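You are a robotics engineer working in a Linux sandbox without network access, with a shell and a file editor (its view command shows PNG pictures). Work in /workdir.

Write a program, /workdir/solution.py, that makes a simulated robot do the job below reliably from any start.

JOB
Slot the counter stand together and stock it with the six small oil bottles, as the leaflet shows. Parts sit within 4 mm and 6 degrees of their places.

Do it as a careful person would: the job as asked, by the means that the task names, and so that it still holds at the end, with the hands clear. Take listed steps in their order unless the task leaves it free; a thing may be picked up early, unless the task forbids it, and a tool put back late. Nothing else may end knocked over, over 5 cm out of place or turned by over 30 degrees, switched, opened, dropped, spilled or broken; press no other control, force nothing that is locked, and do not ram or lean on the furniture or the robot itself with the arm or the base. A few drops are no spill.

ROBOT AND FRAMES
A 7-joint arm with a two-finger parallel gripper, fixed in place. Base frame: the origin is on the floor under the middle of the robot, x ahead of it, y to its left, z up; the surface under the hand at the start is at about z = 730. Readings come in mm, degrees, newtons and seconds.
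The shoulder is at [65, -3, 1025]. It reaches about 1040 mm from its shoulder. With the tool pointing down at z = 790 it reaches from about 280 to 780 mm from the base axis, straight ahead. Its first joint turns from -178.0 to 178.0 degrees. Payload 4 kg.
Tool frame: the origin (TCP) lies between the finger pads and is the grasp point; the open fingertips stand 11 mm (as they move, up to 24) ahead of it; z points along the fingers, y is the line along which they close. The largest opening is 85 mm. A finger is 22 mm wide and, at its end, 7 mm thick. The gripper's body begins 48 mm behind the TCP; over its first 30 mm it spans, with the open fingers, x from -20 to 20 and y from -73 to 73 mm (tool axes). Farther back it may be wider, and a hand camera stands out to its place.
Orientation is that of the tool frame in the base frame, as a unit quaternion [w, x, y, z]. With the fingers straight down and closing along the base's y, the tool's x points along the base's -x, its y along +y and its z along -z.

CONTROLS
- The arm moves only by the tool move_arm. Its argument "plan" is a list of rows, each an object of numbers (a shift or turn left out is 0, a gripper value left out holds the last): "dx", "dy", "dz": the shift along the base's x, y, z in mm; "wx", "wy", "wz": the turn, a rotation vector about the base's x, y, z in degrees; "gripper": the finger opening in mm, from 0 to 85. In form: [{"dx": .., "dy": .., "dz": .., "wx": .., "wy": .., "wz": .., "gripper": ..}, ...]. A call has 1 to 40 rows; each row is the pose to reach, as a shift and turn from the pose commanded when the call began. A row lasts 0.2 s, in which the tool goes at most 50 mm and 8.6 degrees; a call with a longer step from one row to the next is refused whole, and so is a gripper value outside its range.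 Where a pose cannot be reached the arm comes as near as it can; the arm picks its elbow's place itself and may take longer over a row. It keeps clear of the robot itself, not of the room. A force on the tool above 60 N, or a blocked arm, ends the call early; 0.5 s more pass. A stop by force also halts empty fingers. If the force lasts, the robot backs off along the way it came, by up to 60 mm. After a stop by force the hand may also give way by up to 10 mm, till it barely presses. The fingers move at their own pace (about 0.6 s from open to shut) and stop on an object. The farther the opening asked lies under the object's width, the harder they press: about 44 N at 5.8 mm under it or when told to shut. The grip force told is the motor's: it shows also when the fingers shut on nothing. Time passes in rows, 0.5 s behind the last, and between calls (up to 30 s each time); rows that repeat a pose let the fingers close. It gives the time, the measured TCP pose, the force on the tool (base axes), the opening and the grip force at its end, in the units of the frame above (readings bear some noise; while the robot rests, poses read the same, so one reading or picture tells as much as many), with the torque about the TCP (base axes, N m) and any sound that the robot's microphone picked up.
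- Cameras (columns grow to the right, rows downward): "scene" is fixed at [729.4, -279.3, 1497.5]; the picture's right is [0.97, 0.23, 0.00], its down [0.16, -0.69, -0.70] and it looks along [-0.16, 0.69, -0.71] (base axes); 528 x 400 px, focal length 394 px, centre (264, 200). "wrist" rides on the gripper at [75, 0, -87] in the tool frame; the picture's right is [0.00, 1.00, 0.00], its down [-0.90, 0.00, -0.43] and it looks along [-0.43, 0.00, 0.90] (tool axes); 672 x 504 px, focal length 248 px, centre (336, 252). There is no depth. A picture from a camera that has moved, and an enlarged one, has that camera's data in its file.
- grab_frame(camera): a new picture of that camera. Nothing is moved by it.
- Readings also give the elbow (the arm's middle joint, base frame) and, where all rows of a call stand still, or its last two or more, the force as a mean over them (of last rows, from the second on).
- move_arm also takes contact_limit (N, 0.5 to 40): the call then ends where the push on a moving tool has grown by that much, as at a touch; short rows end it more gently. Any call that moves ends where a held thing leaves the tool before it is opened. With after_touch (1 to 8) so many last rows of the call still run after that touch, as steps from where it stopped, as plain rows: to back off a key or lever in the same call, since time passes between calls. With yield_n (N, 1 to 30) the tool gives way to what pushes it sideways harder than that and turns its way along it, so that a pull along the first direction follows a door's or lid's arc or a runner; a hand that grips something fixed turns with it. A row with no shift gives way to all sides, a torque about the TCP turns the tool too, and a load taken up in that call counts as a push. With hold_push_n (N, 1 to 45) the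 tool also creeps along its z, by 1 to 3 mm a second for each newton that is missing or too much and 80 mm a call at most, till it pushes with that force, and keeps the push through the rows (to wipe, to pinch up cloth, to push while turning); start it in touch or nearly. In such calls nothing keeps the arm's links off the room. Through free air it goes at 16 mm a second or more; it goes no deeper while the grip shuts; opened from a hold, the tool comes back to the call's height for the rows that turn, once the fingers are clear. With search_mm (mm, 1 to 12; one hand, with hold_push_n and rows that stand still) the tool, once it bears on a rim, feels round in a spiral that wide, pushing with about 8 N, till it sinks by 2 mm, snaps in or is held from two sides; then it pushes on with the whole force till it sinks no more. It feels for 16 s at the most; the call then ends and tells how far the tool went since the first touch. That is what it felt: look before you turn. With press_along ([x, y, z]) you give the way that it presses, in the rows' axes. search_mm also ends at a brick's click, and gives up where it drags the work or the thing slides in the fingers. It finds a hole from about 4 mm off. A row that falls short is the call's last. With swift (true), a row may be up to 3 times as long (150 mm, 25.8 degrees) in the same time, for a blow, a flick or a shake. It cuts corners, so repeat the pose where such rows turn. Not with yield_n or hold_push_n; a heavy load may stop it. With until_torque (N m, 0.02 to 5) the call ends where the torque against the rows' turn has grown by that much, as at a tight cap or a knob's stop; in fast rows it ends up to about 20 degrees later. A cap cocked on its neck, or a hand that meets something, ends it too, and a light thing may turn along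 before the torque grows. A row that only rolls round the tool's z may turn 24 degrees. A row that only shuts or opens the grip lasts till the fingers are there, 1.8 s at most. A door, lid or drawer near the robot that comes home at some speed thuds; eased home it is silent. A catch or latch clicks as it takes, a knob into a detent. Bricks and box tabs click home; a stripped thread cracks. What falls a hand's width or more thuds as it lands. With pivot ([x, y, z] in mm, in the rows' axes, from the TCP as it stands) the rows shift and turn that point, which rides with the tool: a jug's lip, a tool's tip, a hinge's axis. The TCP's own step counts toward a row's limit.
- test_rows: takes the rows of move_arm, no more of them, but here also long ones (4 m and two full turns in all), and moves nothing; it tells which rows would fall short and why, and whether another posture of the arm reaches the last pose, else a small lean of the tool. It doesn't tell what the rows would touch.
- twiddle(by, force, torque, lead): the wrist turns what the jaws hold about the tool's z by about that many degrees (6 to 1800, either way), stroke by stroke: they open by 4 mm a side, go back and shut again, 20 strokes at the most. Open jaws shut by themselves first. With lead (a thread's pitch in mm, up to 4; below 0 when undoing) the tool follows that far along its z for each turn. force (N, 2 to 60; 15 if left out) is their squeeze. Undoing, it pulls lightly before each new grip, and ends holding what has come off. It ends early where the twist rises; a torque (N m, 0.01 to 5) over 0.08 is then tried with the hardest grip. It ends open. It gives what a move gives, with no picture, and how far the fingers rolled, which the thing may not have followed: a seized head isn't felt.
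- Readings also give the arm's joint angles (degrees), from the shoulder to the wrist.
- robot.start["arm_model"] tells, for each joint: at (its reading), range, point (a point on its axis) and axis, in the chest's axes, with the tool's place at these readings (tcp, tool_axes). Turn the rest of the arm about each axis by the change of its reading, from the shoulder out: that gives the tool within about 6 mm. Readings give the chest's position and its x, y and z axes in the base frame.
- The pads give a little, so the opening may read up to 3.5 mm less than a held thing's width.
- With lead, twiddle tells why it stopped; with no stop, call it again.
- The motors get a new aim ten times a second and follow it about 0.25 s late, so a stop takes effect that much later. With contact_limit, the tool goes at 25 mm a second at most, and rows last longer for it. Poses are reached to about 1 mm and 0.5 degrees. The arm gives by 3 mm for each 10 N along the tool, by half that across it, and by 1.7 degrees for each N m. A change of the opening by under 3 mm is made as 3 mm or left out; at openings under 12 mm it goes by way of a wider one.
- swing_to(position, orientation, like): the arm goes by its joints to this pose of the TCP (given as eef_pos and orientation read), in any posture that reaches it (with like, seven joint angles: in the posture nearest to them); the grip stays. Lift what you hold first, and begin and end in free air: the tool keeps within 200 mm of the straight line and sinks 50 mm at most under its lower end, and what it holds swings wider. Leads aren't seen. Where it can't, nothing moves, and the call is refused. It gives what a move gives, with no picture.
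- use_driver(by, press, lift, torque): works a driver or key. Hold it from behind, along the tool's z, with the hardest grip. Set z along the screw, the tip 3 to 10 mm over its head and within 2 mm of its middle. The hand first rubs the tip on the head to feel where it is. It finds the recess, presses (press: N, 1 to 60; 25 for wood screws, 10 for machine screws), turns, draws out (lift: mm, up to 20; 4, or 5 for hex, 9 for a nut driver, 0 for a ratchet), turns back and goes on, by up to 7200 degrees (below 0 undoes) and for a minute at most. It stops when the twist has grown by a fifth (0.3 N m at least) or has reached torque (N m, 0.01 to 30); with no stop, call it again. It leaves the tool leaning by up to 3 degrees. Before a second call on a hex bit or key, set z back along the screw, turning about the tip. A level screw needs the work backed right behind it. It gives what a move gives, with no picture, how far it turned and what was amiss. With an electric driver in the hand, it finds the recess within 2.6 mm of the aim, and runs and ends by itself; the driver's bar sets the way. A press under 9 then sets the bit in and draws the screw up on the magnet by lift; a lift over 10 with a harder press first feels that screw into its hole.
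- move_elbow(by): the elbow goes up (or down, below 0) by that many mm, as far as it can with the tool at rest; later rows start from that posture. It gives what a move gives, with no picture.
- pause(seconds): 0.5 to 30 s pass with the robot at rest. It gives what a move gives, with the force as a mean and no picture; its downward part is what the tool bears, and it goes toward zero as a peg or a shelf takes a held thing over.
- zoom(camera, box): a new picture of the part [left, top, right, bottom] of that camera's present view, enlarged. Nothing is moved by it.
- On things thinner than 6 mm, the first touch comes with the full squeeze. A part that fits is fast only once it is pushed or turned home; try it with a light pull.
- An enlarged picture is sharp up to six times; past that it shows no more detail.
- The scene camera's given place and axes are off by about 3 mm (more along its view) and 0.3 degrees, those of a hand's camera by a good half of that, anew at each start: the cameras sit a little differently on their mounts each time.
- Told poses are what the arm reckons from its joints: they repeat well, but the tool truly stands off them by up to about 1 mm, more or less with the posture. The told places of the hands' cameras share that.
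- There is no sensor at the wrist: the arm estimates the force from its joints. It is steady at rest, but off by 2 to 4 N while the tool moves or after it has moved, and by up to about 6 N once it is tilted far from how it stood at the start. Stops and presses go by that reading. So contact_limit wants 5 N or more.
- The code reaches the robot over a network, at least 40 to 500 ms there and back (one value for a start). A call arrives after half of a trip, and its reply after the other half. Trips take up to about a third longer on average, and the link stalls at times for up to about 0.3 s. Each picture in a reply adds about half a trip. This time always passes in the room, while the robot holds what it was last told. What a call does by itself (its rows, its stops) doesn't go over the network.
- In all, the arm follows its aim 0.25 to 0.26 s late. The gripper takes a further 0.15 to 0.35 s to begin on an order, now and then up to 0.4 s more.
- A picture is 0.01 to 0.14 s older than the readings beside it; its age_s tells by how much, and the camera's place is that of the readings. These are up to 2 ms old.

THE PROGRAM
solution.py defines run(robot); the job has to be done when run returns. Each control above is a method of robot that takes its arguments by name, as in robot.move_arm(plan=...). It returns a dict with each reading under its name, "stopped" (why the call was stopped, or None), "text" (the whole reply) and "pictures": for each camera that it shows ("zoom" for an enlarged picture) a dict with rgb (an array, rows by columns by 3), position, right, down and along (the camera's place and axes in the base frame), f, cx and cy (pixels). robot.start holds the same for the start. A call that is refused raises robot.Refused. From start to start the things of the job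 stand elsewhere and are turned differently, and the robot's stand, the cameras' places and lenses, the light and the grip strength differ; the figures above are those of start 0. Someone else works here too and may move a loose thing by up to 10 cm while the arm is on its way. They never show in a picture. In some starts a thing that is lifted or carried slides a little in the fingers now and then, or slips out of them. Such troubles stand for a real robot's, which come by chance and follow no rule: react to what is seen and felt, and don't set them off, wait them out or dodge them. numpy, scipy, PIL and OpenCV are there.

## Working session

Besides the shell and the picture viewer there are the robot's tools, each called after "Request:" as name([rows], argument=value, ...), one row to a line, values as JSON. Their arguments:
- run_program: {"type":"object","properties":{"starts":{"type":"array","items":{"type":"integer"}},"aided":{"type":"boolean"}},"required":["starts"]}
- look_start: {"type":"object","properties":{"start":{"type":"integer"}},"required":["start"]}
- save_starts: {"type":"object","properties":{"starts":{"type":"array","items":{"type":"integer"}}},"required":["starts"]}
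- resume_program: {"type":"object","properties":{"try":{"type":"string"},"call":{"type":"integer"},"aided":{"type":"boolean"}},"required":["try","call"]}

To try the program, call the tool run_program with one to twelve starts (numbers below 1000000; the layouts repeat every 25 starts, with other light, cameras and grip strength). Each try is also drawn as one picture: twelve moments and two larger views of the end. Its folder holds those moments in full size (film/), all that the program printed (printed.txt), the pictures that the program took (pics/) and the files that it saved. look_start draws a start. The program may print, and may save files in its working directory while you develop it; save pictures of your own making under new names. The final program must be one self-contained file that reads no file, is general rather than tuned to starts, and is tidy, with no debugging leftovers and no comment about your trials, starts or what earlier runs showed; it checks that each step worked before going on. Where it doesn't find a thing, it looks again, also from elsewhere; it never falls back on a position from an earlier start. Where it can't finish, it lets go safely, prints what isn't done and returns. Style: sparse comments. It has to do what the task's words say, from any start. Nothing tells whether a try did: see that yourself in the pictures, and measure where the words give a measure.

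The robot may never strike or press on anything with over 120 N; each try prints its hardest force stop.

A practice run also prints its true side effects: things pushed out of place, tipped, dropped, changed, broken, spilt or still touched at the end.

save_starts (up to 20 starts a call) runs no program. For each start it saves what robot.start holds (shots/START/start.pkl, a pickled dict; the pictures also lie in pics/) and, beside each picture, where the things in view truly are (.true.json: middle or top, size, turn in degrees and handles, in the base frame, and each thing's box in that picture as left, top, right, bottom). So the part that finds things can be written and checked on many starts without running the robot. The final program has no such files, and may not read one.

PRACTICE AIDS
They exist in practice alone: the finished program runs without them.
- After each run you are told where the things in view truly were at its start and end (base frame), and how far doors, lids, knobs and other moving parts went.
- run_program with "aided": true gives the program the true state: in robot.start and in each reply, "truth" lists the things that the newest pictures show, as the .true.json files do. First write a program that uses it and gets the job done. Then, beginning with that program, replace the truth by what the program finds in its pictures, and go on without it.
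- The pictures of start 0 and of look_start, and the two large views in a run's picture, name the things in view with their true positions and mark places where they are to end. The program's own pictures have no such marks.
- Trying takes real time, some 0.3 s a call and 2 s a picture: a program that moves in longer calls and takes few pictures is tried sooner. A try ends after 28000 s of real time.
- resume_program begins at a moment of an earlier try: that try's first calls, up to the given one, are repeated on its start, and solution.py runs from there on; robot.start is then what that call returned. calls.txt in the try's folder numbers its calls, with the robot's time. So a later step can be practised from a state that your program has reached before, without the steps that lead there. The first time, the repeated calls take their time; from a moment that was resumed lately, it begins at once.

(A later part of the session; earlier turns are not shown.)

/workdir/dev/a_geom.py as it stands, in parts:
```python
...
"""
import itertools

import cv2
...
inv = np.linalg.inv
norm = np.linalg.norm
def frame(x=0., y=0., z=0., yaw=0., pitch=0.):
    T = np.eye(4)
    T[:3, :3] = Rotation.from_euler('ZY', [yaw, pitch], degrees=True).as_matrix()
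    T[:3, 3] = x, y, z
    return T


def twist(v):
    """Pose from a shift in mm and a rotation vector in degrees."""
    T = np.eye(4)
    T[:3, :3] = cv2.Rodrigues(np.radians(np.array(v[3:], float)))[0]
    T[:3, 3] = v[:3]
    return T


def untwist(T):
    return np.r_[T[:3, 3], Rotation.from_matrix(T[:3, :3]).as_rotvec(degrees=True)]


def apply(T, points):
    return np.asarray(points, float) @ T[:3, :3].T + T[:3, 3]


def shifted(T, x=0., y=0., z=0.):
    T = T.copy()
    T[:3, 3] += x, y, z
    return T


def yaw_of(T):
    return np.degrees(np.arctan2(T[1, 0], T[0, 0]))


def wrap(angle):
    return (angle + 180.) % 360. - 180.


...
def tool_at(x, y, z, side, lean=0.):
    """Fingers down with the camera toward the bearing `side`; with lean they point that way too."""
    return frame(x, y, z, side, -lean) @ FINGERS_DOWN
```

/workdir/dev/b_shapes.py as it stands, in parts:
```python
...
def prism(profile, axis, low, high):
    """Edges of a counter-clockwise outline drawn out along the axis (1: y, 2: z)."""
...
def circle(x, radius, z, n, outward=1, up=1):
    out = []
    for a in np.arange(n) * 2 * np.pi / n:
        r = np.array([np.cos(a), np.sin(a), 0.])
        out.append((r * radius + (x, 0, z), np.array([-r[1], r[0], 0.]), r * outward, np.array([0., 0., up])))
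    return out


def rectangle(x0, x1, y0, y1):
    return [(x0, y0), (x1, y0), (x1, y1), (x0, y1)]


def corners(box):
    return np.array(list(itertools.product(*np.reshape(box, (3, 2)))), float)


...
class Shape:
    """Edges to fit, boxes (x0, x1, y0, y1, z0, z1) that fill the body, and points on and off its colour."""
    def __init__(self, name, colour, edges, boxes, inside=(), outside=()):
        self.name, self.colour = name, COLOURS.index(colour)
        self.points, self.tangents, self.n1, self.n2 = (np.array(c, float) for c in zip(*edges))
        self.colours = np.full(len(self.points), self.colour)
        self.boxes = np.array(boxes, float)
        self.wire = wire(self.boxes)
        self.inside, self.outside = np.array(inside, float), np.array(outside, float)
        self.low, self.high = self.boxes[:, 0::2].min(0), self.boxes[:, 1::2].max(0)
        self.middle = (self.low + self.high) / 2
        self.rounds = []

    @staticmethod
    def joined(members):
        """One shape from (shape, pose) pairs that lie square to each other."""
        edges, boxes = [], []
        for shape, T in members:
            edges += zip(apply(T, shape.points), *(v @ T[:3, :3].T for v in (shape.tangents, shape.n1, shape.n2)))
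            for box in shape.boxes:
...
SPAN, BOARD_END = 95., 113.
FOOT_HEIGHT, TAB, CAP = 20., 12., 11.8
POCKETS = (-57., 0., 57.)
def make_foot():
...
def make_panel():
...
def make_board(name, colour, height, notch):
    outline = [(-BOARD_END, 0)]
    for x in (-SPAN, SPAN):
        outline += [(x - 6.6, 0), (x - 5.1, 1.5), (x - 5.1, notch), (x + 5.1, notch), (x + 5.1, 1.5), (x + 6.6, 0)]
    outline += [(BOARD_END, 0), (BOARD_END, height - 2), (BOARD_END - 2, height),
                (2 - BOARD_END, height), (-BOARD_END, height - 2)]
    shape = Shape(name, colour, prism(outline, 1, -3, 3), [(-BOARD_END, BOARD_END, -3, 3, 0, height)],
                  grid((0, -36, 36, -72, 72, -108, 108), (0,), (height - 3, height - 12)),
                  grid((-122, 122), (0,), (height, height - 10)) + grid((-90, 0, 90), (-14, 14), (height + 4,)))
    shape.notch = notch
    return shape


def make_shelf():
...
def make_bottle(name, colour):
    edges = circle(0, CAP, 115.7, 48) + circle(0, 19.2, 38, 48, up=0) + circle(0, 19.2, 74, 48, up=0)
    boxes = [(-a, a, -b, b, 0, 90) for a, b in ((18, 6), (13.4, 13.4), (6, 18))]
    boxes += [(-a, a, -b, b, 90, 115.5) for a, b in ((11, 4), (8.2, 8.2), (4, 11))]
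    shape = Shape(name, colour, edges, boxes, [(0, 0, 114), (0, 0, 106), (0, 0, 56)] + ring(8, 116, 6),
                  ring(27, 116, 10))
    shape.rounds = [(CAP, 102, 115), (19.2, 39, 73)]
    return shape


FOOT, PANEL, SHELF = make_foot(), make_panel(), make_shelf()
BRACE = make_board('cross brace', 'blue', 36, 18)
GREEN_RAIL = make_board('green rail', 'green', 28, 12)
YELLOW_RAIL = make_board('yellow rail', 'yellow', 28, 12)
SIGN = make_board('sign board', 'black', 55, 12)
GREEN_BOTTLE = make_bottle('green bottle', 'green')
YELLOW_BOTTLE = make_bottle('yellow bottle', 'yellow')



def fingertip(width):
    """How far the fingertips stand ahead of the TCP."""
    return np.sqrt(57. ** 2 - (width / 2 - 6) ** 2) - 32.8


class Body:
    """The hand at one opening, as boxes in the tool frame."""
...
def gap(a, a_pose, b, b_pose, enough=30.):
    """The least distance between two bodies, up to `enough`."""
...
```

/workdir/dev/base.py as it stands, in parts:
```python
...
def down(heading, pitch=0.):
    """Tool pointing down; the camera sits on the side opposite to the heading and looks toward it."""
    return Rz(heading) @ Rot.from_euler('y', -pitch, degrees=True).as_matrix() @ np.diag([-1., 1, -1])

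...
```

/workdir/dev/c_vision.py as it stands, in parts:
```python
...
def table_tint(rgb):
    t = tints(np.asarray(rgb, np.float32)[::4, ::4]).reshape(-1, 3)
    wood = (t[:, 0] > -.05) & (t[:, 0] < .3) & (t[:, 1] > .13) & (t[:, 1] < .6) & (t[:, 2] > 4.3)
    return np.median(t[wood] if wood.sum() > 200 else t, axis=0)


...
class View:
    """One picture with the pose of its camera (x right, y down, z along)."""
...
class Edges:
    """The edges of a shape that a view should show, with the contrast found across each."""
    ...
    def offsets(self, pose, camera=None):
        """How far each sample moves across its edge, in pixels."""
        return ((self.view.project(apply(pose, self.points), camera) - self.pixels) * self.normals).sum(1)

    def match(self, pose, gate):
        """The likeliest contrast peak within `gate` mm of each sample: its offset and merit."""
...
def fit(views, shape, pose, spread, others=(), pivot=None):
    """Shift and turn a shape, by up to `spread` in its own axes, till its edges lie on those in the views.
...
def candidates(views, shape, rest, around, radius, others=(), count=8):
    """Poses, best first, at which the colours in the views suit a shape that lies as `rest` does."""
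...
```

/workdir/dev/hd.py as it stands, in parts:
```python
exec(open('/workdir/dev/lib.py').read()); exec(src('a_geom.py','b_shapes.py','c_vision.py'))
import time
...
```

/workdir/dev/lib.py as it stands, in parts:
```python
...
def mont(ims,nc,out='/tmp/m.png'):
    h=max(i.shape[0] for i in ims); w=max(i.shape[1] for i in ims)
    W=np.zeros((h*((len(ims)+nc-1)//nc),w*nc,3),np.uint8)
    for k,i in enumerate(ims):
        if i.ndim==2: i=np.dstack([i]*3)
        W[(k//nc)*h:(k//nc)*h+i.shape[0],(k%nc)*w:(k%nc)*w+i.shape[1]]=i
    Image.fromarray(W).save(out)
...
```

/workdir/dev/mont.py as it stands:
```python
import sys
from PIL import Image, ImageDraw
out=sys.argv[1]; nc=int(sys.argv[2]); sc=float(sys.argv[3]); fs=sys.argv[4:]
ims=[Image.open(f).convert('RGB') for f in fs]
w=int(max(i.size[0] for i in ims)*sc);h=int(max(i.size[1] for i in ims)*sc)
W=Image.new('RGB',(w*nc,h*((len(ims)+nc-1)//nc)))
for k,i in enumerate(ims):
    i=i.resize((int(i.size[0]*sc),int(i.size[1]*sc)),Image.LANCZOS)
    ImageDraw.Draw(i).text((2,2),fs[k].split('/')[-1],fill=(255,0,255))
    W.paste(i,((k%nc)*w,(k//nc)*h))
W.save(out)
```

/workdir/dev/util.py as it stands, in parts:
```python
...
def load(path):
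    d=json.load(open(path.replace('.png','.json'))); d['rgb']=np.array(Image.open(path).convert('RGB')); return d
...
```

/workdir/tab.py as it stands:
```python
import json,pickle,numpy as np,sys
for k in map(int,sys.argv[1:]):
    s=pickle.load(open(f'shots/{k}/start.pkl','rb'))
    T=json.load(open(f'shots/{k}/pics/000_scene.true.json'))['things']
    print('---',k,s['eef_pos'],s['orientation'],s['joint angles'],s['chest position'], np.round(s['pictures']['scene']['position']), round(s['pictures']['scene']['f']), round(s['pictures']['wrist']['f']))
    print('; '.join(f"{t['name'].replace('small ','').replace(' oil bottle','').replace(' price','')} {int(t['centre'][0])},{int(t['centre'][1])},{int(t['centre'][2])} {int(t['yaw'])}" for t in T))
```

View /workdir/start0/pics/000_scene.png

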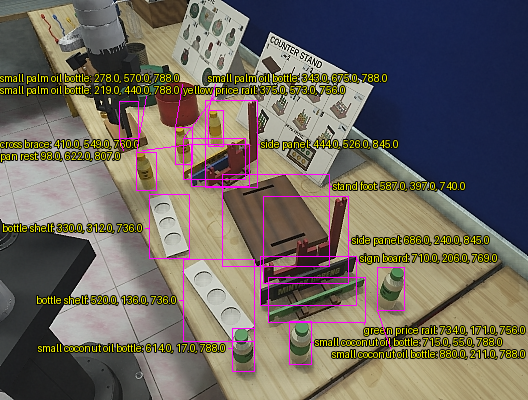

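```bash
cd /workdir; python tab.py 0 1 2 3 4 5 6 7 8 9 10 11; python -c "
import json
T=json.load(open('shots/0/pics/000_scene.true.json'))
for t in T['things'][:6]: print(t)
print([k for k in T])
"; ls runs/007_start0 runs/007_start0/pics
```

```text
--- 0 [254.2, 383.4, 1026.8] [0.0, 0.0, 1.0, 0.0] [61.6, 17.8, -1.9, 88.7, 0.6, 73.5, 116.5] [0.0, 0.1, 1024.7] [ 729. -279. 1498.] 394 248
stand foot 587,397,740 -54; side panel 444,526,845 -34; side panel 686,240,845 -55; cross brace 410,549,760 56; yellow rail 375,573,756 56; green rail 734,171,756 35; sign board 710,206,769 35; bottle shelf 330,312,736 -54; palm 219,440,788 34; palm 343,675,788 120; palm 278,570,788 38; bottle shelf 520,136,736 -40; coconut 715,55,788 -65; coconut 880,211,788 133; coconut 614,17,788 -113; pan rest 98,622,807 -135
--- 1 [415.9, 196.9, 1060.2] [0.001, 0.0, 1.0, 0.0] [3.2, 16.7, -34.5, 87.3, 9.5, 78.9, 141.7] [0.0, -0.1, 1024.9] [-615.  587. 1616.] 550 248
stand foot 508,387,740 -37; side panel 395,527,845 -41; side panel 611,246,845 -45; cross brace 364,554,760 49; yellow rail 332,582,756 49; green rail 670,187,756 45; sign board 641,216,769 45; bottle shelf 219,414,736 -44; palm 249,728,788 -92; palm 204,584,788 -141; palm 429,725,788 40; bottle shelf 432,228,736 -45; coconut 667,77,788 178; coconut 752,141,788 -125; coconut 811,351,788 85; board holder 641,216,742 -45
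--- 2 [192.0, 417.7, 1039.1] [0.0, 0.0, 1.0, 0.0] [72.4, 18.4, 0.2, 85.5, -0.1, 76.1, 107.8] [-0.1, -0.0, 1024.9] [ 540. -246. 1665.] 428 248
stand foot 499,319,740 -55; side panel 376,518,845 -39; side panel 637,141,845 -47; cross brace 343,545,760 51; yellow rail 311,571,756 51; green rail 694,79,756 43; sign board 666,110,769 43; bottle shelf 288,273,736 -48; palm 214,586,788 -122; palm 171,491,788 156; palm 242,429,788 -142; bottle shelf 458,118,736 -39; coconut 664,-16,788 -39; coconut 573,-33,788 -1; coconut 864,186,788 -93; pan rest 63,586,807 -135
--- 3 [529.1, -123.8, 995.3] [0.0, 0.0, 1.0, 0.0] [11.4, 29.9, 42.9, 82.9, -20.6, 75.2, -147.1] [0.1, -0.1, 1024.9] [-823.  562. 1937.] 550 248
stand foot 515,273,740 149; side panel 321,386,845 -40; side panel 640,104,845 -49; cross brace 288,413,760 50; yellow rail 256,440,756 50; green rail 695,41,756 41; sign board 667,73,769 41; bottle shelf 294,204,736 -50; palm 187,476,788 -163; palm 286,616,788 9; palm 353,587,788 115; bottle shelf 462,39,736 -49; coconut 753,6,788 -83; coconut 567,-84,788 -9; coconut 856,105,788 160; board holder 667,73,742 -49
--- 4 [351.8, 296.8, 1059.5] [0.0, 0.0, 1.0, 0.0] [42.8, 15.0, -3.3, 86.5, 0.9, 78.5, 133.9] [-0.1, 0.0, 1024.7] [ 865. -888. 1579.] 550 248
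stand foot 599,266,740 -137; side panel 462,429,845 -27; side panel 731,159,845 -52; cross brace 425,449,760 63; yellow rail 388,468,756 63; green rail 783,93,756 38; sign board 757,126,769 38; bottle shelf 340,274,736 -46; palm 212,414,788 -150; palm 130,422,788 -30; palm 337,614,788 58; bottle shelf 529,38,736 -55; coconut 664,-75,788 4; coconut 955,192,788 159; coconut 896,58,788 172; board holder 425,449,742 -27
--- 5 [516.8, -150.3, 1029.1] [0.0, 0.0, 1.0, 0.0] [7.8, 27.7, 42.5, 79.4, -18.6, 80.0, -145.4] [0.0, 0.2, 1024.6] [-233.  462. 1593.] 428 248
stand foot 615,373,740 -43; side panel 441,448,845 -49; side panel 697,199,845 -39; cross brace 413,479,760 41; yellow rail 386,511,756 41; green rail 762,146,756 51; sign board 730,173,769 51; bottle shelf 360,300,736 -49; palm 237,576,788 -49; palm 235,401,788 129; palm 395,614,788 178; bottle shelf 516,127,736 -52; coconut 751,-21,788 122; coconut 930,207,788 -120; coconut 798,74,788 -154
--- 6 [161.2, 430.6, 1057.9] [0.001, 0.001, 1.0, -0.001] [73.3, 18.7, -4.8, 81.7, 1.6, 79.7, 101.7] [0.0, -0.0, 1024.9] [ 600. -564. 1402.] 550 248
stand foot 502,337,740 -50; side panel 352,458,845 -40; side panel 621,145,845 -44; cross brace 320,486,760 50; yellow rail 288,513,756 50; green rail 682,86,756 46; sign board 652,115,769 46; bottle shelf 283,289,736 -40; palm 179,640,788 96; palm 142,406,788 -166; palm 169,476,788 -80; bottle shelf 459,111,736 -42; coconut 821,229,788 119; coconut 741,346,788 96; coconut 775,59,788 158; pan rest 63,586,807 -135
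--- 7 [460.0, -9.3, 1052.9] [0.002, 0.0, 1.0, 0.0] [125.7, -44.9, 79.9, 92.1, 44.4, 95.5, 135.6] [0.1, -0.0, 1024.7] [-618.  481. 1540.] 550 248
stand foot 558,303,740 -44; side panel 414,405,845 -51; side panel 637,101,845 -61; cross brace 387,438,760 39; yellow rail 360,470,756 39; green rail 677,28,756 29; sign board 657,65,769 29; bottle shelf 312,231,736 -44; palm 262,481,788 52; palm 195,536,788 -48; palm 449,206,788 -116; bottle shelf 560,-86,736 -48; coconut 780,171,788 132; coconut 678,-79,788 131; coconut 829,95,788 -54; board holder 657,65,742 -61
--- 8 [489.2, 180.8, 973.9] [0.001, -0.001, 1.0, 0.001] [-1.5, 29.7, -37.8, 87.4, 19.0, 69.3, 140.7] [-0.1, 0.1, 1024.9] [  722. -1186.  1713.] 550 248
stand foot 581,236,740 -42; side panel 368,350,845 -40; side panel 653,72,845 -48; cross brace 336,377,760 50; yellow rail 304,404,756 50; green rail 709,10,756 42; sign board 681,41,769 42; bottle shelf 331,161,736 -37; palm 156,388,788 10; palm 487,430,788 109; palm 207,499,788 101; bottle shelf 520,-23,736 -46; coconut 718,-82,788 -137; coconut 859,84,788 -33; coconut 828,182,788 -121; board holder 681,41,742 -48
--- 9 [498.0, 89.7, 1044.8] [0.0, 0.0, 1.0, 0.0] [-26.2, 32.2, -64.3, 81.5, 28.9, 84.1, 142.6] [0.1, 0.1, 1024.7] [-570.  560. 1680.] 550 248
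stand foot 464,381,740 -43; side panel 274,487,845 -53; side panel 577,254,845 -47; cross brace 248,521,760 37; yellow rail 223,554,756 37; green rail 635,193,756 43; sign board 606,224,769 43; bottle shelf 253,301,736 -44; palm 392,552,788 50; palm 150,631,788 36; palm 119,429,788 164; bottle shelf 439,98,736 -44; coconut 771,174,788 164; coconut 632,66,788 -40; coconut 574,26,788 -107; board holder 606,224,742 -47
--- 10 [371.1, 272.5, 1015.5] [0.002, -0.001, 1.0, 0.001] [33.4, 16.5, -10.1, 93.1, 3.1, 70.6, 136.0] [-0.0, 0.0, 1024.7] [ 645. -323. 1596.] 442 248
stand foot 489,307,740 -40; side panel 361,421,845 -43; side panel 619,173,845 -32; cross brace 330,450,760 47; yellow rail 299,478,756 47; green rail 690,128,756 58; sign board 655,150,769 58; bottle shelf 210,293,736 -54; palm 154,620,788 11; palm 131,422,788 44; palm 279,573,788 -174; bottle shelf 432,105,736 -50; coconut 588,-24,788 -36; coconut 727,56,788 117; coconut 784,84,788 -50; board holder 330,450,742 -43
--- 11 [172.8, 426.3, 1008.4] [0.001, 0.0, 1.0, 0.0] [73.2, 20.0, -2.5, 89.0, 1.0, 70.9, 104.1] [-0.2, -0.1, 1024.7] [ 752. -902. 2162.] 550 248
stand foot 613,274,740 -50; side panel 449,367,845 -62; side panel 696,107,845 -48; cross brace 429,405,760 28; yellow rail 410,442,756 28; green rail 753,45,756 42; sign board 724,76,769 42; bottle shelf 364,209,736 -54; palm 307,446,788 138; palm 189,463,788 -67; palm 229,321,788 -29; bottle shelf 536,38,736 -44; coconut 698,-102,788 -102; coconut 610,-93,788 58; coconut 817,-30,788 -133; pan rest 134,516,807 -135
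{'name': 'stand foot', 'centre': [587.0, 397.0, 740.0], 'size': [250.0, 190.0, 20.0], 'yaw': -54.0, 'tilt': 0, 'foot_top_z': [730.0, 750.0], 'box': [222, 174, 329, 266]}
{'name': 'side panel', 'centre': [444.0, 526.0, 845.0], 'size': [9.0, 178.0, 207.0], 'yaw': -34.0, 'tilt': 0, 'foot_top_z': [742.0, 949.0], 'box': [205, 100, 257, 187]}
{'name': 'side panel', 'centre': [686.0, 240.0, 845.0], 'size': [9.0, 178.0, 207.0], 'yaw': -55.0, 'tilt': 0, 'foot_top_z': [742.0, 949.0], 'box': [263, 196, 348, 283]}
{'name': 'cross brace', 'centre': [410.0, 549.0, 760.0], 'size': [226.0, 6.0, 36.0], 'yaw': 56.0, 'tilt': 0, 'foot_top_z': [742.0, 778.0], 'box': [191, 144, 249, 186]}
{'name': 'yellow price rail', 'centre': [375.0, 573.0, 756.0], 'size': [226.0, 6.0, 28.0], 'yaw': 56.0, 'tilt': 0, 'foot_top_z': [742.0, 770.0], 'box': [183, 138, 245, 179]}
{'name': 'green price rail', 'centre': [734.0, 171.0, 756.0], 'size': [226.0, 6.0, 28.0], 'yaw': 35.0, 'tilt': 0, 'foot_top_z': [742.0, 770.0], 'box': [268, 277, 365, 322]}
['time_s', 'things']
runs/007_start0:
calls.txt
film
film.png
log.pkl
pics
printed.txt
solution.py

runs/007_start0/pics:
000_scene.json
000_scene.png
000_wrist.json
000_wrist.png
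006_wrist.json
006_wrist.png
010_wrist.json
010_wrist.png
013_wrist.json
013_wrist.png
018_zoom.json
018_zoom.png
022_zoom.json
022_zoom.png
026_zoom.json
026_zoom.png
029_zoom.json
029_zoom.png
034_zoom.json
034_zoom.png
038_zoom.json
038_zoom.png
041_zoom.json
041_zoom.png
046_zoom.json
046_zoom.png
050_zoom.json
050_zoom.png
```

```bash
cd /workdir/dev; cat > d_arm.py <<'EOF'


# ---------------------------------------------------------------- arm

SHOULDER = np.array([60., 0., 1025.])
UPPER_ARM, FOREARM, HAND, STRETCH = 421., 314., 309.5, 724.
MOUNT = frame(75, 0, -87, pitch=-25.5) @ frame(yaw=90)
TABLE, RACKED, OVERHEAD = 730., 742., 965.


class Trouble(Exception):
    pass


def bearing(T):
    return np.degrees(np.arctan2(T[1, 3] - SHOULDER[1], T[0, 3] - SHOULDER[0]))


def station(radius, angle, z, turn=0., lean=0.):
    """A tool pose by its distance and bearing from the shoulder."""
    x, y, _ = SHOULDER + apply(frame(yaw=angle), (radius, 0, 0))
    return tool_at(x, y, z, angle + turn, lean)


def heading(tool):
    return np.degrees(np.arctan2(tool[0, 1], -tool[1, 1]))


def slack(tool):
    """About how many mm the arm has to spare at a tool pose; below 0 where it cannot take it."""
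    wrist = apply(tool, (0, 0, -HAND)) - SHOULDER
    d, out = norm(wrist), wrist[:2] / norm(wrist[:2])
    inner = np.arccos(np.clip((FOREARM ** 2 + d * d - UPPER_ARM ** 2) / (2 * FOREARM * d), -1, 1))
    rise = np.arcsin(wrist[2] / d) - inner
    bend = np.degrees(np.arccos(np.clip(np.r_[out * np.cos(rise), np.sin(rise)] @ tool[:3, 2], -1, 1)))
    roll = wrap(heading(tool) - np.degrees(np.arctan2(out[1], out[0])))
    return min(STRETCH - d, d - 275, 4 * (113 - bend), 4 * (152 - abs(roll)))


def within_reach(tool):
    """The pose, drawn toward the robot as far as the arm's length asks."""
    wrist = apply(tool, (0, 0, -HAND)) - SHOULDER
    over = 1 - np.sqrt(max((STRETCH + 2) ** 2 - wrist[2] ** 2, 0)) / norm(wrist[:2])
    return shifted(tool, *(-max(over, 0) * wrist[:2]))


class Arm:
    """Moves the tool. Its pose is kept in step with the told pose of the wrist camera."""

    def __init__(self, robot):
        self.robot, self.offset = robot, np.zeros(3)
        self.note(robot.start)

    def note(self, reply):
        w, x, y, z = reply['orientation']
        self.pose = frame(*(reply['eef_pos'] + self.offset))
        self.pose[:3, :3] = Rotation.from_quat([x, y, z, w]).as_matrix()
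        self.width, self.roll = reply['gripper_width'], reply['joint angles'][6]
        self.force, self.resting = np.array(reply['force']), False
        self.reply = reply  #dbg
        return reply.get('stopped')

    def rest(self):
        if not self.resting:
            self.note(self.robot.pause(seconds=.5))
            self.resting = True

    def adopt(self, pose):
        self.offset += pose[:3, 3] - self.pose[:3, 3]
        self.pose = pose

    def path(self, goal, step, turn=7.):
        """Poses from here to the goal, turning the way that the last joint has room for."""
        start = self.pose
        roll = self.roll + wrap(heading(start) - bearing(start) - self.roll)
        swing = wrap(heading(goal) - bearing(goal)) - roll + wrap(bearing(goal) - bearing(start))
        tilt = untwist(inv(start) @ frame(yaw=-swing) @ goal)[3:]
        shift = goal[:3, 3] - start[:3, 3]
        n = int(max(norm(shift) / step, (abs(swing) + norm(tilt)) / turn)) + 1
        poses = []
        for t in np.linspace(0, 1, n + 1)[1:]:
            T = frame(yaw=t * swing) @ start @ twist(np.r_[0, 0, 0, t * tilt])
            T[:3, 3] = start[:3, 3] + t * shift
            poses.append(T)
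        return poses

    def follow(self, poses, **options):
        """Run through the poses; tells why the arm stopped early, if it did."""
        origin = self.pose
        while poses:
            rows = [np.r_[T[:3, 3] - origin[:3, 3], untwist(T @ inv(origin))[3:]] for T in poses[:40]]
            far = [i for i, row in enumerate(rows) if norm(row[3:]) > 150]
            rows = rows[:min(far, default=40)]
            plan = [dict(zip(('dx', 'dy', 'dz', 'wx', 'wy', 'wz'), map(float, row))) for row in rows]
            stopped = self.note(self.robot.move_arm(plan=plan, **options))
            if stopped:
                return stopped
            origin, poses = poses[len(rows) - 1], poses[len(rows):]

    def go(self, goal, step=30.):
        stopped = self.follow([within_reach(T) for T in self.path(goal, step)])
        if stopped:
            raise Trouble(f'the arm was stopped: {stopped}')

    def settle(self, goal, tolerance=.2):
        for _ in range(4):
            miss = untwist(inv(goal) @ self.pose)
            log('    settle', miss)  #dbg
            if norm(miss[:3]) < tolerance and norm(miss[3:]) < .75 * tolerance:
                return
            self.go(goal, 10.)

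    def feel(self, goal, step, limit=8.):
        """Move till the goal or a touch; tells whether there was a touch."""
        return bool(self.follow(self.path(goal, step, step), contact_limit=limit))

    def fingers(self, opening):
        self.note(self.robot.move_arm(plan=[{'gripper': float(opening)}]))
EOF
cat > e_job.py <<'EOF'


# ---------------------------------------------------------------- the job

class Seat:
    """A part's place in the stand (x along the shelves, y to the back), and how deep it goes in."""

    def __init__(self, shape, x, y, z, depth, yaw=0., dodge=0.):
        self.shape, self.depth = shape, depth
        self.pose = frame(x, y, FOOT_HEIGHT - TAB + z, yaw)
        self.entry = shifted(self.pose, z=depth + 5)
        self.hover = shifted(self.pose, y=-dodge, z=depth + 12)


STEPS = ([Seat(PANEL, x, 0, 0, TAB, yaw=90) for x in (-SPAN, SPAN)]
         + [Seat(BRACE, 0, 39, 29, 45), Seat(SHELF, 0, -39, 26, 38, dodge=8), Seat(SHELF, 0, 39, 68, 38, dodge=8),
            Seat(GREEN_RAIL, 0, 0, 86, 26), Seat(YELLOW_RAIL, 0, -78, 44, 26)]
         + [Seat(GREEN_BOTTLE, x, 39, 74, 6) for x in POCKETS] + [Seat(YELLOW_BOTTLE, x, -39, 32, 6) for x in POCKETS]
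         + [Seat(SIGN, 0, 78, 181, 26)])
KIT = ((PANEL, RACKED), (SIGN, RACKED), (BRACE, RACKED), (GREEN_RAIL, RACKED), (YELLOW_RAIL, RACKED),
       (SHELF, TABLE), (GREEN_BOTTLE, TABLE), (YELLOW_BOTTLE, TABLE))


def grips(shape):
    """Ways to hold a part: how little each is liked, and the tool's pose in the part's frame."""
    def hold(x, tips, side, lean):
        a = np.radians(lean)
        z = tips + fingertip(shape.thickness) * np.cos(a) + 11 * abs(np.sin(a))
        return frame(yaw=side) @ tool_at(x, 0, z, 0, lean)
    if shape is PANEL:
        return [(abs(lean - 26) / 8, hold(2, 55, 0, lean)) for lean in (26, 34)]
    if shape is SHELF:
        return [(abs(lean - 6) / 6, hold(0, 2, side, lean)) for side in (0, 180) for lean in (-6, 0, 6)]
    if shape.rounds:
        return [(abs(lean - 15) / 10, hold(-fingertip(2 * CAP) * np.sin(np.radians(lean)) * .7, 100, side, lean))
                for side in range(0, 360, 15) for lean in (5, 15, 25, 33, 40, 46)]
    return [(abs(lean - 16) / 8 + tips / 12, hold(8, tips, side, lean))
            for side in (0, 180) for lean in (8, 16, 24) for tips in (4, 10, 15)]


def turns(shape):
    """Turns about the upright that leave a part looking the same."""
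    return [frame(yaw=yaw) for yaw in range(0, 360, 15 if shape.rounds else 360 if shape is PANEL else 180)]


@functools.lru_cache(None)
def body(width):
    return Body(width)


class Thing:
    def __init__(self, shape, pose):
        self.shape, self.pose = shape, pose


class Job:
    def __init__(self, robot):
        self.robot, self.arm = robot, Arm(robot)
        self.lens, self.level = np.eye(4), 0.
        self.wood = table_tint(robot.start['pictures']['wrist']['rgb'])
        self.loose, self.racks, self.done = [], [], []
        self.base, self.frame = None, FOOT
        self.held = self.grip = None

    # ---- looking

    def picture(self, around=None):
        """A wrist picture, enlarged around some points if these are given."""
        self.arm.rest()
        if around is None:
            picture = self.robot.grab_frame(camera='wrist')['pictures']['wrist']
        else:
            wide = self.robot.start['pictures']['wrist']
            size = np.array(wide['rgb'].shape[1::-1])
            q = apply(inv(self.arm.pose @ MOUNT @ self.lens), around)
            pixels = q[:, :2] / np.maximum(q[:, 2:], 1) * wide['f'] + (wide['cx'], wide['cy'])
            low, high = (pixels.min(0) - 12).clip(0, size), (pixels.max(0) + 12).clip(0, size)
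            span = np.ceil(np.clip(((high - low) / size).max(), .25, 1) * 168) / 168 * size
            corner = np.round((low + high - span) / 2).clip(0, size - span)
            box = [int(round(v)) for v in (*corner, *(corner + span))]
            picture = self.robot.zoom(camera='wrist', box=box)['pictures']['zoom']
        view = View(picture, self.wood)
        self.arm.adopt(view.told @ inv(MOUNT))
        view.pose = view.told @ self.lens
        view.hand = [(body(round(self.held.thickness if self.held else self.arm.width)).front, self.arm.pose)]
        keep(self, view)  #dbg
        return view

    def built(self):
        return [Thing(seat.shape, self.base @ seat.pose) for seat in self.done]

    def surroundings(self, but=None):
        stand = [Thing(FOOT, self.base)] + self.built() if self.base is not None else []
        return [thing for thing in self.loose + self.racks + stand if thing is not but]

    def screens(self, but=None):
        """What may hide a part from the camera."""
        return [(t.shape.boxes, t.pose) for t in self.surroundings(but) if t.shape is not FOOT]

    def detect(self, views, shape, z, around, radius, count, but=None):
        """Up to `count` poses of a part that stands at height z where nothing else is known to be."""
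        screens, found = self.screens(but), []
        for score, guess in candidates(views, shape, frame(z=z + self.level), around, radius, screens, count + 5):
            pose, support = fit(views, shape, guess, (10, 10, 0, 0, 0, 0 if shape.rounds else 4), screens)
            if support > .3 and score + support > .8:
                found.append((score + support, pose))
        taken = [t for t in self.surroundings(but) if t.shape is not RACK]
        poses = []
        for merit, pose in sorted(found, key=lambda f: -f[0]):
            if len(poses) < count and all(gap(shape, pose, t.shape, t.pose) > -1.5 for t in taken):
                poses.append(pose)
                taken.append(Thing(shape, pose))
                log('  found', shape.name, round(merit, 2), pose[:2, 3], round(yaw_of(pose)), off(self, shape, pose))  #dbg
        return poses

    def tour(self, stations):
        views = []
        for pose in stations:
            self.travel(pose)
            views.append(self.picture())
        return views

    def calibrate(self):
        """Find how the camera really sits on the hand, from views of the foot."""
        radius, angle = min(norm(self.base[:2, 3] - SHOULDER[:2]), 620), bearing(self.base)
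        views = []
        for turn, lean in ((135, 0), (45, 0), (0, 25), (-45, 0), (-135, 0)):
            self.travel(station(radius + lean, angle, 1005, turn, lean))
            views.append(self.picture(apply(self.base, corners(FOOT.boxes[0]))))
        screens = self.screens()
        start, x = fit(views, FOOT, self.base, (10, 10, 0, 0, 0, 3), screens)[0], np.zeros(10)

        def foot(x):
            return start @ frame(*x[6:])

        def misses(x):
            return np.concatenate([(e.offsets(foot(x), e.view.told @ twist(x[:6])) - offset) * merit
                                   for e, offset, merit in found] + [x * (.3, .3, .3, 3, 3, 3, 0, 0, .3, 0)])

        for gate in (6, 4, 2, 1, .8):
            sets = [Edges(view, FOOT, foot(x), gate, screens) for view in views]
            found = [(e, *e.match(foot(x), gate)) for e in sets if e.count]
            x = least_squares(misses, x, loss='soft_l1', f_scale=.5).x
            for view in views:
                view.pose = view.told @ twist(x[:6])
        support = fit(views, FOOT, foot(x), (1, 1, 0, 0, 0, .3), screens)[1]
        log('lens', x, support)  #dbg
        if support > .55:
            self.lens, self.base = twist(x[:6]), foot(x)
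            self.level = self.base[2, 3] - TABLE
        return support > .55

    def survey(self):
        """Find the foot and all the parts."""
        scene = self.robot.start['pictures']['scene']
        eye, along = np.array(scene['position']), np.array(scene['along'])
        angle = bearing(frame(*(eye + along * (TABLE - eye[2]) / along[2])))
        for shift in (0, -40, 40, 0):
            self.base = None
            views = self.tour([station(560, angle + shift + a, 1090, lean=15) for a in (20, -20)])
            self.wood = table_tint(np.vstack([view.rgb for view in views]))
            for self.base in self.detect(views, FOOT, TABLE, station(560, angle + shift, 0)[:2, 3], 420, 1):
                if self.calibrate():
                    return self.take_stock()
        raise Trouble('the foot was not found')

    def take_stock(self):
        angle, views = bearing(self.base), []
        self.loose = []
        for fan in ([(560, -34, 15), (700, -20, 32), (560, 0, 15), (700, 20, 32), (560, 34, 15)],
                    [(620, 50, 25), (420, 22, 10), (420, -22, 10), (620, -50, 25)]):
            views += self.tour([station(r, angle + a, 1090, lean=lean) for r, a, lean in fan])
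            missing = 0
            for shape, z in KIT:
                count = sum(s.shape is shape for s in STEPS if s not in self.done)
                count -= sum(t.shape is shape for t in self.loose)
                if count:
                    poses = self.detect(views, shape, z, self.base[:2, 3], 600, count)
                    self.loose += [Thing(shape, pose) for pose in poses]
                    missing += count - len(poses)
            if not missing:
                break
        self.racks = self.racks or [Thing(RACK, shifted(t.pose, z=TABLE - RACKED))
                                    for t in self.loose if t.shape in (BRACE, SIGN)]

    # ---- moving

    def lowest(self, tool):
        points = body(round(self.arm.width)).wire
        if self.held:
            points = np.vstack([points, apply(self.grip, self.held.wire)])
        return apply(tool, points)[:, 2].min()

    def travel(self, goal):
        """Up, across above everything, and down."""
        def raised(tool):
            return shifted(tool, z=max(0., OVERHEAD - self.lowest(tool)))
        start = self.arm.pose
        for pose in (raised(start), raised(goal), goal):
            if norm(untwist(inv(pose) @ self.arm.pose)) > 2:
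                self.arm.go(pose)

    def room(self, tool, width, things, rises=(0, 12, 30, 60, 100)):
        """The least gap that the hand leaves to things as it comes down to a pose."""
        near = [t for t in things if norm(apply(t.pose, t.shape.middle)[:2] - tool[:2, 3]) < 330]
        return min((gap(body(round(width)), within_reach(shifted(tool, z=rise)), t.shape, t.pose, 12.)
                    for t in near for rise in rises), default=12.)

    def setting(self, seat, grip, base):
        """The turns of a seat at which the arm reaches it with this grip, each with how little it is liked."""
        out = []
        for turn in turns(seat.shape):
            tools = [base @ pose @ turn @ grip for pose in (seat.pose, seat.hover)]
            spare = min(map(slack, tools))
            if spare > 0:
                across = abs(wrap(heading(tools[0]) - yaw_of(base) - 90)) / 60 if seat.shape.rounds else 0
                out.append((max(0, 15 - spare) / 15 + across, turn))
        return sorted(out, key=lambda o: o[0])

    def choose_turn(self, seat, grip):
        best = None
        for cost, turn in self.setting(seat, grip, self.base):
            if best and cost > best[0]:
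                break
            room = self.room(self.base @ seat.pose @ turn @ grip, seat.shape.opening, self.surroundings())
            if room > 1.5 and (not best or cost + (12 - room) / 5 < best[0]):
                best = cost + (12 - room) / 5, turn
        return best

    def choose_grip(self, thing, seat):
        options = []
        for cost, grip in grips(thing.shape):
            tool = thing.pose @ grip
            spare = min(slack(tool), slack(shifted(tool, z=25)))
            if spare > 0:
                options.append((cost + max(0, 20 - spare) / 10 + abs(wrap(heading(tool) - bearing(tool))) / 120, grip))
        best = None
        for cost, grip in sorted(options, key=lambda o: o[0]):
            if best and cost > best[0]:
                break
            room = self.room(thing.pose @ grip, thing.shape.opening, self.surroundings(thing))
            turn = room > 1.5 and self.choose_turn(seat, grip)
            if turn and (not best or cost + (12 - room) / 5 + turn[0] < best[0]):
                best = cost + (12 - room) / 5 + turn[0], grip
        if not best:
            raise Trouble(f'no way to hold the {thing.shape.name}')
        return best[1]

    # ---- handling

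    def pick(self, thing, seat):
        shape, arm = thing.shape, self.arm
        grip = self.choose_grip(thing, seat)
        log('pick', shape.name, grip[:3, 3], 'lean', round(np.degrees(np.arccos(-grip[2, 2]))))  #dbg
        arm.fingers(shape.opening)
        self.travel(shifted(thing.pose @ grip, z=shape.approach))
        view = self.picture(apply(thing.pose, shape.wire))
        pose, support = fit([view], shape, thing.pose, (8, 8, 0, 0, 0, 0 if shape.rounds else 3), self.screens(thing))
        log('  refit', untwist(inv(thing.pose) @ pose), round(support, 2), off(self, shape, pose))  #dbg
        mark(view, shape, pose)  #dbg
        if support < .4:
            raise Trouble(f'the {shape.name} is not where it was')
        thing.pose = pose
        arm.go(shifted(pose @ grip, z=shape.approach - 8))
        if arm.feel(shifted(pose @ grip, z=4), 5):
            raise Trouble(f'the hand met something over the {shape.name}')
        arm.settle(pose @ grip, .5)
        arm.fingers(0)
        log('  width', arm.width, arm.force)  #dbg
        if not -4.5 < arm.width - shape.thickness < 2:
            raise Trouble(f'the fingers missed the {shape.name}')
        self.loose.remove(thing)
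        self.held, self.grip = shape, inv(arm.pose) @ pose
        arm.go(shifted(arm.pose, z=25), 6.)

    def measure(self, seat):
        """See where the held part sits in the fingers, and where its seat is."""
        arm, shape = self.arm, self.held
        part = arm.pose @ self.grip
        probe = self.picture(apply(self.base, self.frame.wire))
        close = self.picture(apply(part, Edges(probe, shape, part, 1).points))
        part = arm.pose @ self.grip
        pivot = apply(inv(self.grip), (0, 0, 15))
        spread = (3, 3, 3, 3, 3, 0) if shape.rounds else (3, 1.5, 3, 1, 3, 1)
        pose, held_up = fit([close, probe], shape, part, spread, pivot=pivot)
        screens = [(shape.boxes, pose)] + [(t.shape.boxes, t.pose) for t in self.built() if t.shape is not PANEL]
        base, support = fit([probe], self.frame, self.base, (5, 5, 1, 0, 0, 2), screens)
        log('  in hand', untwist(inv(part) @ pose), round(held_up, 2), 'stand', untwist(inv(self.base) @ base), round(support, 2))  #dbg
        mark(close, shape, pose); mark(probe, self.frame, base, screens)  #dbg
        self.grip, self.base = inv(arm.pose) @ pose, base

    def place(self, seat):
        arm, shape = self.arm, self.held
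        turn = self.choose_turn(seat, inv(self.grip))[1]

        def tool(pose):
            return self.base @ pose @ turn @ inv(self.grip)

        self.travel(tool(seat.hover))
        self.measure(seat)
        arm.settle(tool(seat.entry))
        touched = arm.feel(tool(shifted(seat.pose, z=-1.5)), 2)
        log('  set', touched, untwist(inv(self.base @ seat.pose @ turn) @ arm.pose @ self.grip), arm.force)  #dbg
        self.measure(seat)
        miss = untwist(inv(self.base @ seat.pose @ turn) @ arm.pose @ self.grip)
        log('  seated', miss)  #dbg
        if miss[2] > 3:
            raise Trouble('jam')
        arm.fingers(shape.opening)
        self.held = None
        self.done.append(seat)
        self.frame = Shape.joined([(FOOT, np.eye(4))] + [(PANEL, s.pose) for s in self.done if s.shape is PANEL])
        arm.go(shifted(arm.pose, z=40), 10.)

    def face(self):
        """Turn the stand's frame so that its front is toward the robot."""
        if abs(wrap(yaw_of(self.base) + 90 - bearing(self.base))) > 90:
            self.base = self.base @ frame(yaw=180)

    def work(self):
        self.survey()
        self.face()
        for seat in STEPS:
            near = [t for t in self.loose if t.shape is seat.shape]
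            thing = min(near, key=lambda t: norm(t.pose[:3, 3] - (self.base @ seat.pose)[:3, 3]))
            self.pick(thing, seat)
            self.place(seat)
        self.travel(station(480, bearing(self.base), 1090))


def run(robot):
    job = Job(robot)
    try:
        job.work()
    except Trouble as trouble:
        print('Not done:', trouble)
    finally:  #dbg
        dump(job)  #dbg
EOF
cat > z_dbg.py <<'EOF'


import pickle, time
np.set_printoptions(precision=2, suppress=True, linewidth=200)
_LOG, _VIEWS, _MARKS = [], [], []
_NAMES = {'stand foot': FOOT, 'side panel': PANEL, 'cross brace': BRACE, 'yellow price rail': YELLOW_RAIL,
          'green price rail': GREEN_RAIL, 'sign board': SIGN, 'bottle shelf': SHELF,
          'small palm oil bottle': YELLOW_BOTTLE, 'small coconut oil bottle': GREEN_BOTTLE}


def log(*a):
    _LOG.append(f'[{len(_VIEWS)}] ' + ' '.join(str(x) for x in a))


def keep(job, view):
    _VIEWS.append((view, job.arm.reply.get('time'), job.held and job.held.name, job.grip, job.base))


def mark(view, shape, pose, others=()):
    i = [k for k, v in enumerate(_VIEWS) if v[0] is view][0]
    e = Edges(view, shape, pose, 1, others)
    _MARKS.append((i, shape.name, pose, e.pixels))


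def off(job, shape, pose):
    tr = job.arm.reply.get('truth') or job.robot.start.get('truth') or []
    d = [np.array(t['centre']) - apply(pose, shape.middle) for t in tr if _NAMES.get(t['name']) is shape]
    return ('err', min(d, key=norm).round(1)) if d else ''


def dump(job):
    open('log.txt', 'w').write('\n'.join(_LOG) + '\n')
    V = [dict(rgb=cv2.imencode('.png', v.rgb.astype(np.uint8))[1], told=v.told, pose=v.pose, f=v.f, centre=v.centre, wood=v.wood, hand=v.hand,
              time=t, held=h, grip=g, base=b) for v, t, h, g, b in _VIEWS]
    pickle.dump((V, _MARKS), open('views.pkl', 'wb'))
    print('views', len(V), 'time', job.arm.reply.get('time'), 'cpu', round(time.process_time()))
EOF
cat > build.py <<'EOF'
import sys,re
D='/workdir/dev/'
s=''.join(open(D+n).read() for n in ('a_geom.py','b_shapes.py','c_vision.py','d_arm.py','e_job.py'))
if len(sys.argv)>1 and sys.argv[1]=='final':
    s=''.join(l for l in s.splitlines(True) if not l.rstrip().endswith('#dbg'))
else:
    s+=open(D+'z_dbg.py').read()
s=re.sub(r'\n{4,}','\n\n\n',s)
open('/workdir/solution.py','w').write(s)
compile(s,'solution.py','exec'); print(len(s.splitlines()),'lines')
EOF
python - <<'EOF'
import re
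p='/workdir/dev/a_geom.py'; s=open(p).read(); s=s.replace('import itertools\n','import functools\nimport itertools\n'); open(p,'w').write(s)
p='/workdir/dev/b_shapes.py'; s=open(p).read()
s=s.replace("""        self.rounds = []

""","""        self.rounds = []

    def held(self, thickness, opening, approach):
        \"\"\"Note the width in the fingers, the opening to come with, and the height to look from.\"\"\"
        self.thickness, self.opening, self.approach = thickness, opening, approach
        return self

""")
s=s.replace("""    shape.notch = notch
    return shape
""","""    return shape.held(6, 22, height + 10)
""")
s=s.replace("""    shape.rounds = [(CAP, 102, 115), (19.2, 39, 73)]
    return shape
""","""    shape.rounds = [(CAP, 102, 115), (19.2, 39, 73)]
    return shape.held(2 * CAP, 42, 35)
""")
s=s.replace("FOOT, PANEL, SHELF = make_foot(), make_panel(), make_shelf()","FOOT, PANEL, SHELF = make_foot(), make_panel().held(9, 30, 70), make_shelf().held(54, 70, 50)")
s=s.replace("""YELLOW_BOTTLE = make_bottle('yellow bottle', 'yellow')
""","""YELLOW_BOTTLE = make_bottle('yellow bottle', 'yellow')
RACK = Shape('rack', 'white', prism(rectangle(-50, 50, -60, 60), 2, 0, 12),
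             [(-50, 50, -60, 60, 0, 12), (-41, -29, -60, 60, 12, 24), (29, 41, -60, 60, 12, 24)])
""")
open(p,'w').write(s)
EOF
python build.py; cd /workdir; python -c "import solution"; python dev/mont.py /tmp/m.png 3 .8 runs/007_start1/pics/0{06,10,13}_wrist.png; ls runs/007_start1/pics | head -30
```

```text
1031 lines
000_scene.json
000_scene.png
000_wrist.json
000_wrist.png
007_wrist.json
007_wrist.png
011_wrist.json
011_wrist.png
014_wrist.json
014_wrist.png
019_zoom.json
019_zoom.png
023_zoom.json
023_zoom.png
027_zoom.json
027_zoom.png
030_zoom.json
030_zoom.png
035_zoom.json
035_zoom.png
039_zoom.json
039_zoom.png
042_zoom.json
042_zoom.png
047_zoom.json
047_zoom.png
051_zoom.json
051_zoom.pngTraceback (most recent call last):
  File "/workdir/dev/mont.py", line 4, in <module>
    ims=[Image.open(f).convert('RGB') for f in fs]
         ~~~~~~~~~~^^^
    fp = builtins.open(filename, "rb")
FileNotFoundError: [Errno 2] No such file or directory: 'runs/007_start1/pics/006_wrist.png'
```

Request:
run_program(starts=[1], aided=true)

```text
start 1: the program ran to its end; ended at 138 s after 94 calls; force stops 0; side effects: cs side1 is still touched; picture: runs/008_start1/film.png
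truly, at the start (base frame, mm): stand foot middle [508.0, 387.0, 740.0], turned -37.0 degrees; side panel middle [395.0, 527.0, 845.0], turned -41.0 degrees; side panel middle [611.0, 246.0, 845.0], turned -45.0 degrees; cross brace middle [364.0, 554.0, 760.0], turned 49.0 degrees; yellow price rail middle [332.0, 582.0, 756.0], turned 49.0 degrees; green price rail middle [670.0, 187.0, 756.0], turned 45.0 degrees; sign board middle [641.0, 216.0, 769.0], turned 45.0 degrees; bottle shelf middle [219.0, 414.0, 736.0], turned -44.0 degrees; small palm oil bottle middle [249.0, 728.0, 788.0], turned -92.0 degrees; small palm oil bottle middle [204.0, 584.0, 788.0], turned -141.0 degrees; small palm oil bottle middle [429.0, 725.0, 788.0], turned 40.0 degrees; bottle shelf middle [432.0, 228.0, 736.0], turned -45.0 degrees; small coconut oil bottle middle [667.0, 77.0, 788.0], turned 178.0 degrees; small coconut oil bottle middle [752.0, 141.0, 788.0], turned -125.0 degrees; small coconut oil bottle middle [811.0, 351.0, 788.0], turned 85.0 degrees; board holder middle [641.0, 216.0, 742.0], turned -45.0 degrees
truly, at the end (base frame, mm): stand foot middle [508.0, 387.0, 740.0], turned -37.0 degrees; side panel middle [431.0, 444.0, 844.0], turned -37.0 degrees; side panel middle [584.0, 330.0, 851.0], turned -37.0 degrees; cross brace middle [364.0, 554.0, 760.0], turned 49.0 degrees; yellow price rail middle [332.0, 582.0, 756.0], turned 49.0 degrees; green price rail middle [670.0, 187.0, 756.0], turned 45.0 degrees; sign board middle [641.0, 216.0, 769.0], turned 45.0 degrees; bottle shelf middle [219.0, 414.0, 736.0], turned -44.0 degrees; small palm oil bottle middle [249.0, 728.0, 788.0], turned -92.0 degrees; small palm oil bottle middle [204.0, 584.0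, 788.0], turned -141.0 degrees; small palm oil bottle middle [429.0, 725.0, 788.0], turned 40.0 degrees; bottle shelf middle [432.0, 228.0, 736.0], turned -45.0 degrees; small coconut oil bottle middle [667.0, 77.0, 788.0], turned 178.0 degrees; small coconut oil bottle middle [752.0, 141.0, 788.0], turned -125.0 degrees; small coconut oil bottle middle [811.0, 351.0, 788.0], turned 85.0 degrees; board holder middle [641.0, 216.0, 742.0], turned -45.0 degrees
Not done: jam
views 22 time 137.5 cpu 18
```

```bash
cd /workdir; cat runs/008_start1/log.txt; cat > dev/vw.py <<'EOF'
import sys,pickle,cv2,numpy as np
exec(open('/workdir/dev/lib.py').read())
run=glob.glob('/workdir/runs/'+sys.argv[1]+'*')[0]; nc=int(sys.argv[2]); sc=float(sys.argv[3])
V,M=pickle.load(open(run+'/views.pkl','rb')); ims=[]
for a in sys.argv[4:]:
    i=int(a.rstrip('r'))-1; im=cv2.imdecode(V[i]['rgb'],1); im=cv2.resize(im,None,fx=sc,fy=sc,interpolation=cv2.INTER_AREA if sc<1 else cv2.INTER_CUBIC)
    if not a.endswith('r'):
        for k,n,pose,px in M:
            if k==i:
                for p in px: cv2.circle(im,tuple(np.round(((p+.5)*sc-.5)*16).astype(int)),10,(0,255,255),-1,cv2.LINE_AA,4)
    cv2.putText(im,str(i+1),(3,14),0,.5,(255,0,255)); ims.append(im)
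mont(ims,nc)
EOF
python dev/vw.py 008_start1 3 .8 13 14 15 16 17 18 19 20 21
```

```text
[2]   found foot 1.4 [503.81 386.55] 143 ('err', array([4.2, 0.5, 0. ]))
[7] lens [-0.69 -0.93 -0.74  0.22  0.05  0.13 -1.93 -1.9  -0.25 -0.1 ] 0.9994182664339732
[12]   found side panel 1.58 [393.77 527.36] 49 ('err', array([ 1.2, -0.4, -0.2]))
[12]   found side panel 1.42 [610.   246.72] 45 ('err', array([ 1. , -0.7, -0.2]))
[12]   found sign board 1.52 [640.01 217.26] 45 ('err', array([ 1. , -1.3, -0.2]))
[12]   found cross brace 1.73 [362.27 554.92] 49 ('err', array([ 1.7, -0.9,  0.3]))
[12]   found green rail 1.67 [670.   187.78] 45 ('err', array([-0. , -0.8,  0.3]))
[12]   found yellow rail 1.64 [330.21 582.23] 49 ('err', array([ 1.8, -0.2,  0.3]))
[12]   found shelf 1.74 [218.24 414.45] 136 ('err', array([ 0.8, -0.5,  0.3]))
[12]   found shelf 1.66 [431.27 228.19] 135 ('err', array([ 0.7, -0.2,  0.3]))
[12]   found green bottle 1.76 [667.56  77.28] 0 ('err', array([-0.6, -0.3,  0.5]))
[12]   found green bottle 1.6 [810.17 352.42] 0 ('err', array([ 0.8, -1.4,  0.5]))
[12]   found green bottle 1.47 [752.   141.77] 0 ('err', array([ 0. , -0.8,  0.5]))
[12]   found yellow bottle 1.74 [426.85 725.78] 0 ('err', array([ 2.2, -0.8,  0.5]))
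[12]   found yellow bottle 1.74 [247.23 728.61] 0 ('err', array([ 1.8, -0.6,  0.5]))
[12]   found yellow bottle 1.67 [201.77 584.69] 0 ('err', array([ 2.2, -0.7,  0.5]))
[12] pick side panel [ 2.    0.   81.56] lean 26
[13]   refit [ 0.17 -0.54  0.    0.    0.   -0.18] 1.0 ('err', array([ 0.7, -0.1, -0.2]))
[13]     settle [ 2.27  0.09 -3.61  0.12 -0.26  0.16]
[13]     settle [-0.97 -0.36  0.03 -0.03 -0.2   0.13]
[13]     settle [ 0.45  0.03  0.28  0.18  0.49 -0.45]
[13]     settle [ 0.53  0.77 -1.13 -0.03 -0.2   0.13]
[13]   width 8.8 [-0.6  0.8 -1.8]
[15]   in hand [-1.19  0.45 -1.53 -0.2   0.86  0.24] 0.86 stand [-0.18 -0.24 -0.08  0.    0.   -0.07] 0.98
[15]     settle [ 2.47 -1.52 -3.75  0.19 -0.49 -0.35]
[15]     settle [ 0.1   0.85  0.21 -0.52 -0.35 -0.04]
[15]     settle [ 0.18 -0.13 -0.75  0.5   0.02 -0.12]
[15]     settle [-0.31 -0.45  0.79 -0.19  0.23  0.09]
[15]   set False [-0.75 -0.27  0.87  0.01  0.35 -0.08] [-2.  -2.2  1.4]
[17]   in hand [-0.5   0.15 -1.93 -0.25  0.3  -0.39] 0.93 stand [ 0.01 -0.01 -0.12  0.    0.    0.02] 0.99
[17]   seated [-0.92 -0.04 -1.05 -0.13  0.58 -0.5 ]
[17] pick side panel [ 2.    0.   81.56] lean 26
[18]   refit [-0.17 -0.23  0.    0.    0.   -0.13] 0.99 ('err', array([ 1. , -0.4, -0.2]))
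[18]     settle [ 1.36 -0.19 -3.82  0.17  0.12 -0.  ]
[18]     settle [ 0.2   0.52 -0.15  0.17  0.12 -0.  ]
[18]     settle [ 0.39 -0.69 -0.06 -0.15 -0.18 -0.3 ]
[18]     settle [-0.36  0.66  0.35 -0.1   0.    0.24]
[18]   width 9.2 [-0.2 -0.3 -2.6]
[20]   in hand [-0.4   0.26 -2.11 -0.24  0.23  0.14] 0.98 stand [ 0.27 -0.53  0.15  0.    0.    0.08] 0.76
[20]     settle [ 2.85 -0.76 -4.78 -0.06  0.01 -0.12]
[20]     settle [-0.53 -0.15  0.24 -0.24 -0.02 -0.06]
[20]     settle [ 0.68  0.83 -0.28  0.2  -0.44  0.09]
[20]     settle [ 0.15 -0.37 -0.1  -0.19 -0.12 -0.05]
[20]   set True [ 0.48 -0.11  7.94  0.11 -0.28  0.03] [-0.7  0.8 -1.5]
[22]   in hand [-0.17  0.18 -1.24  0.02  0.07 -0.09] 0.96 stand [-0.2  -0.13  0.03  0.    0.   -0.1 ] 0.74
[22]   seated [ 0.68  0.29  6.48  0.16 -0.31  0.09]
```

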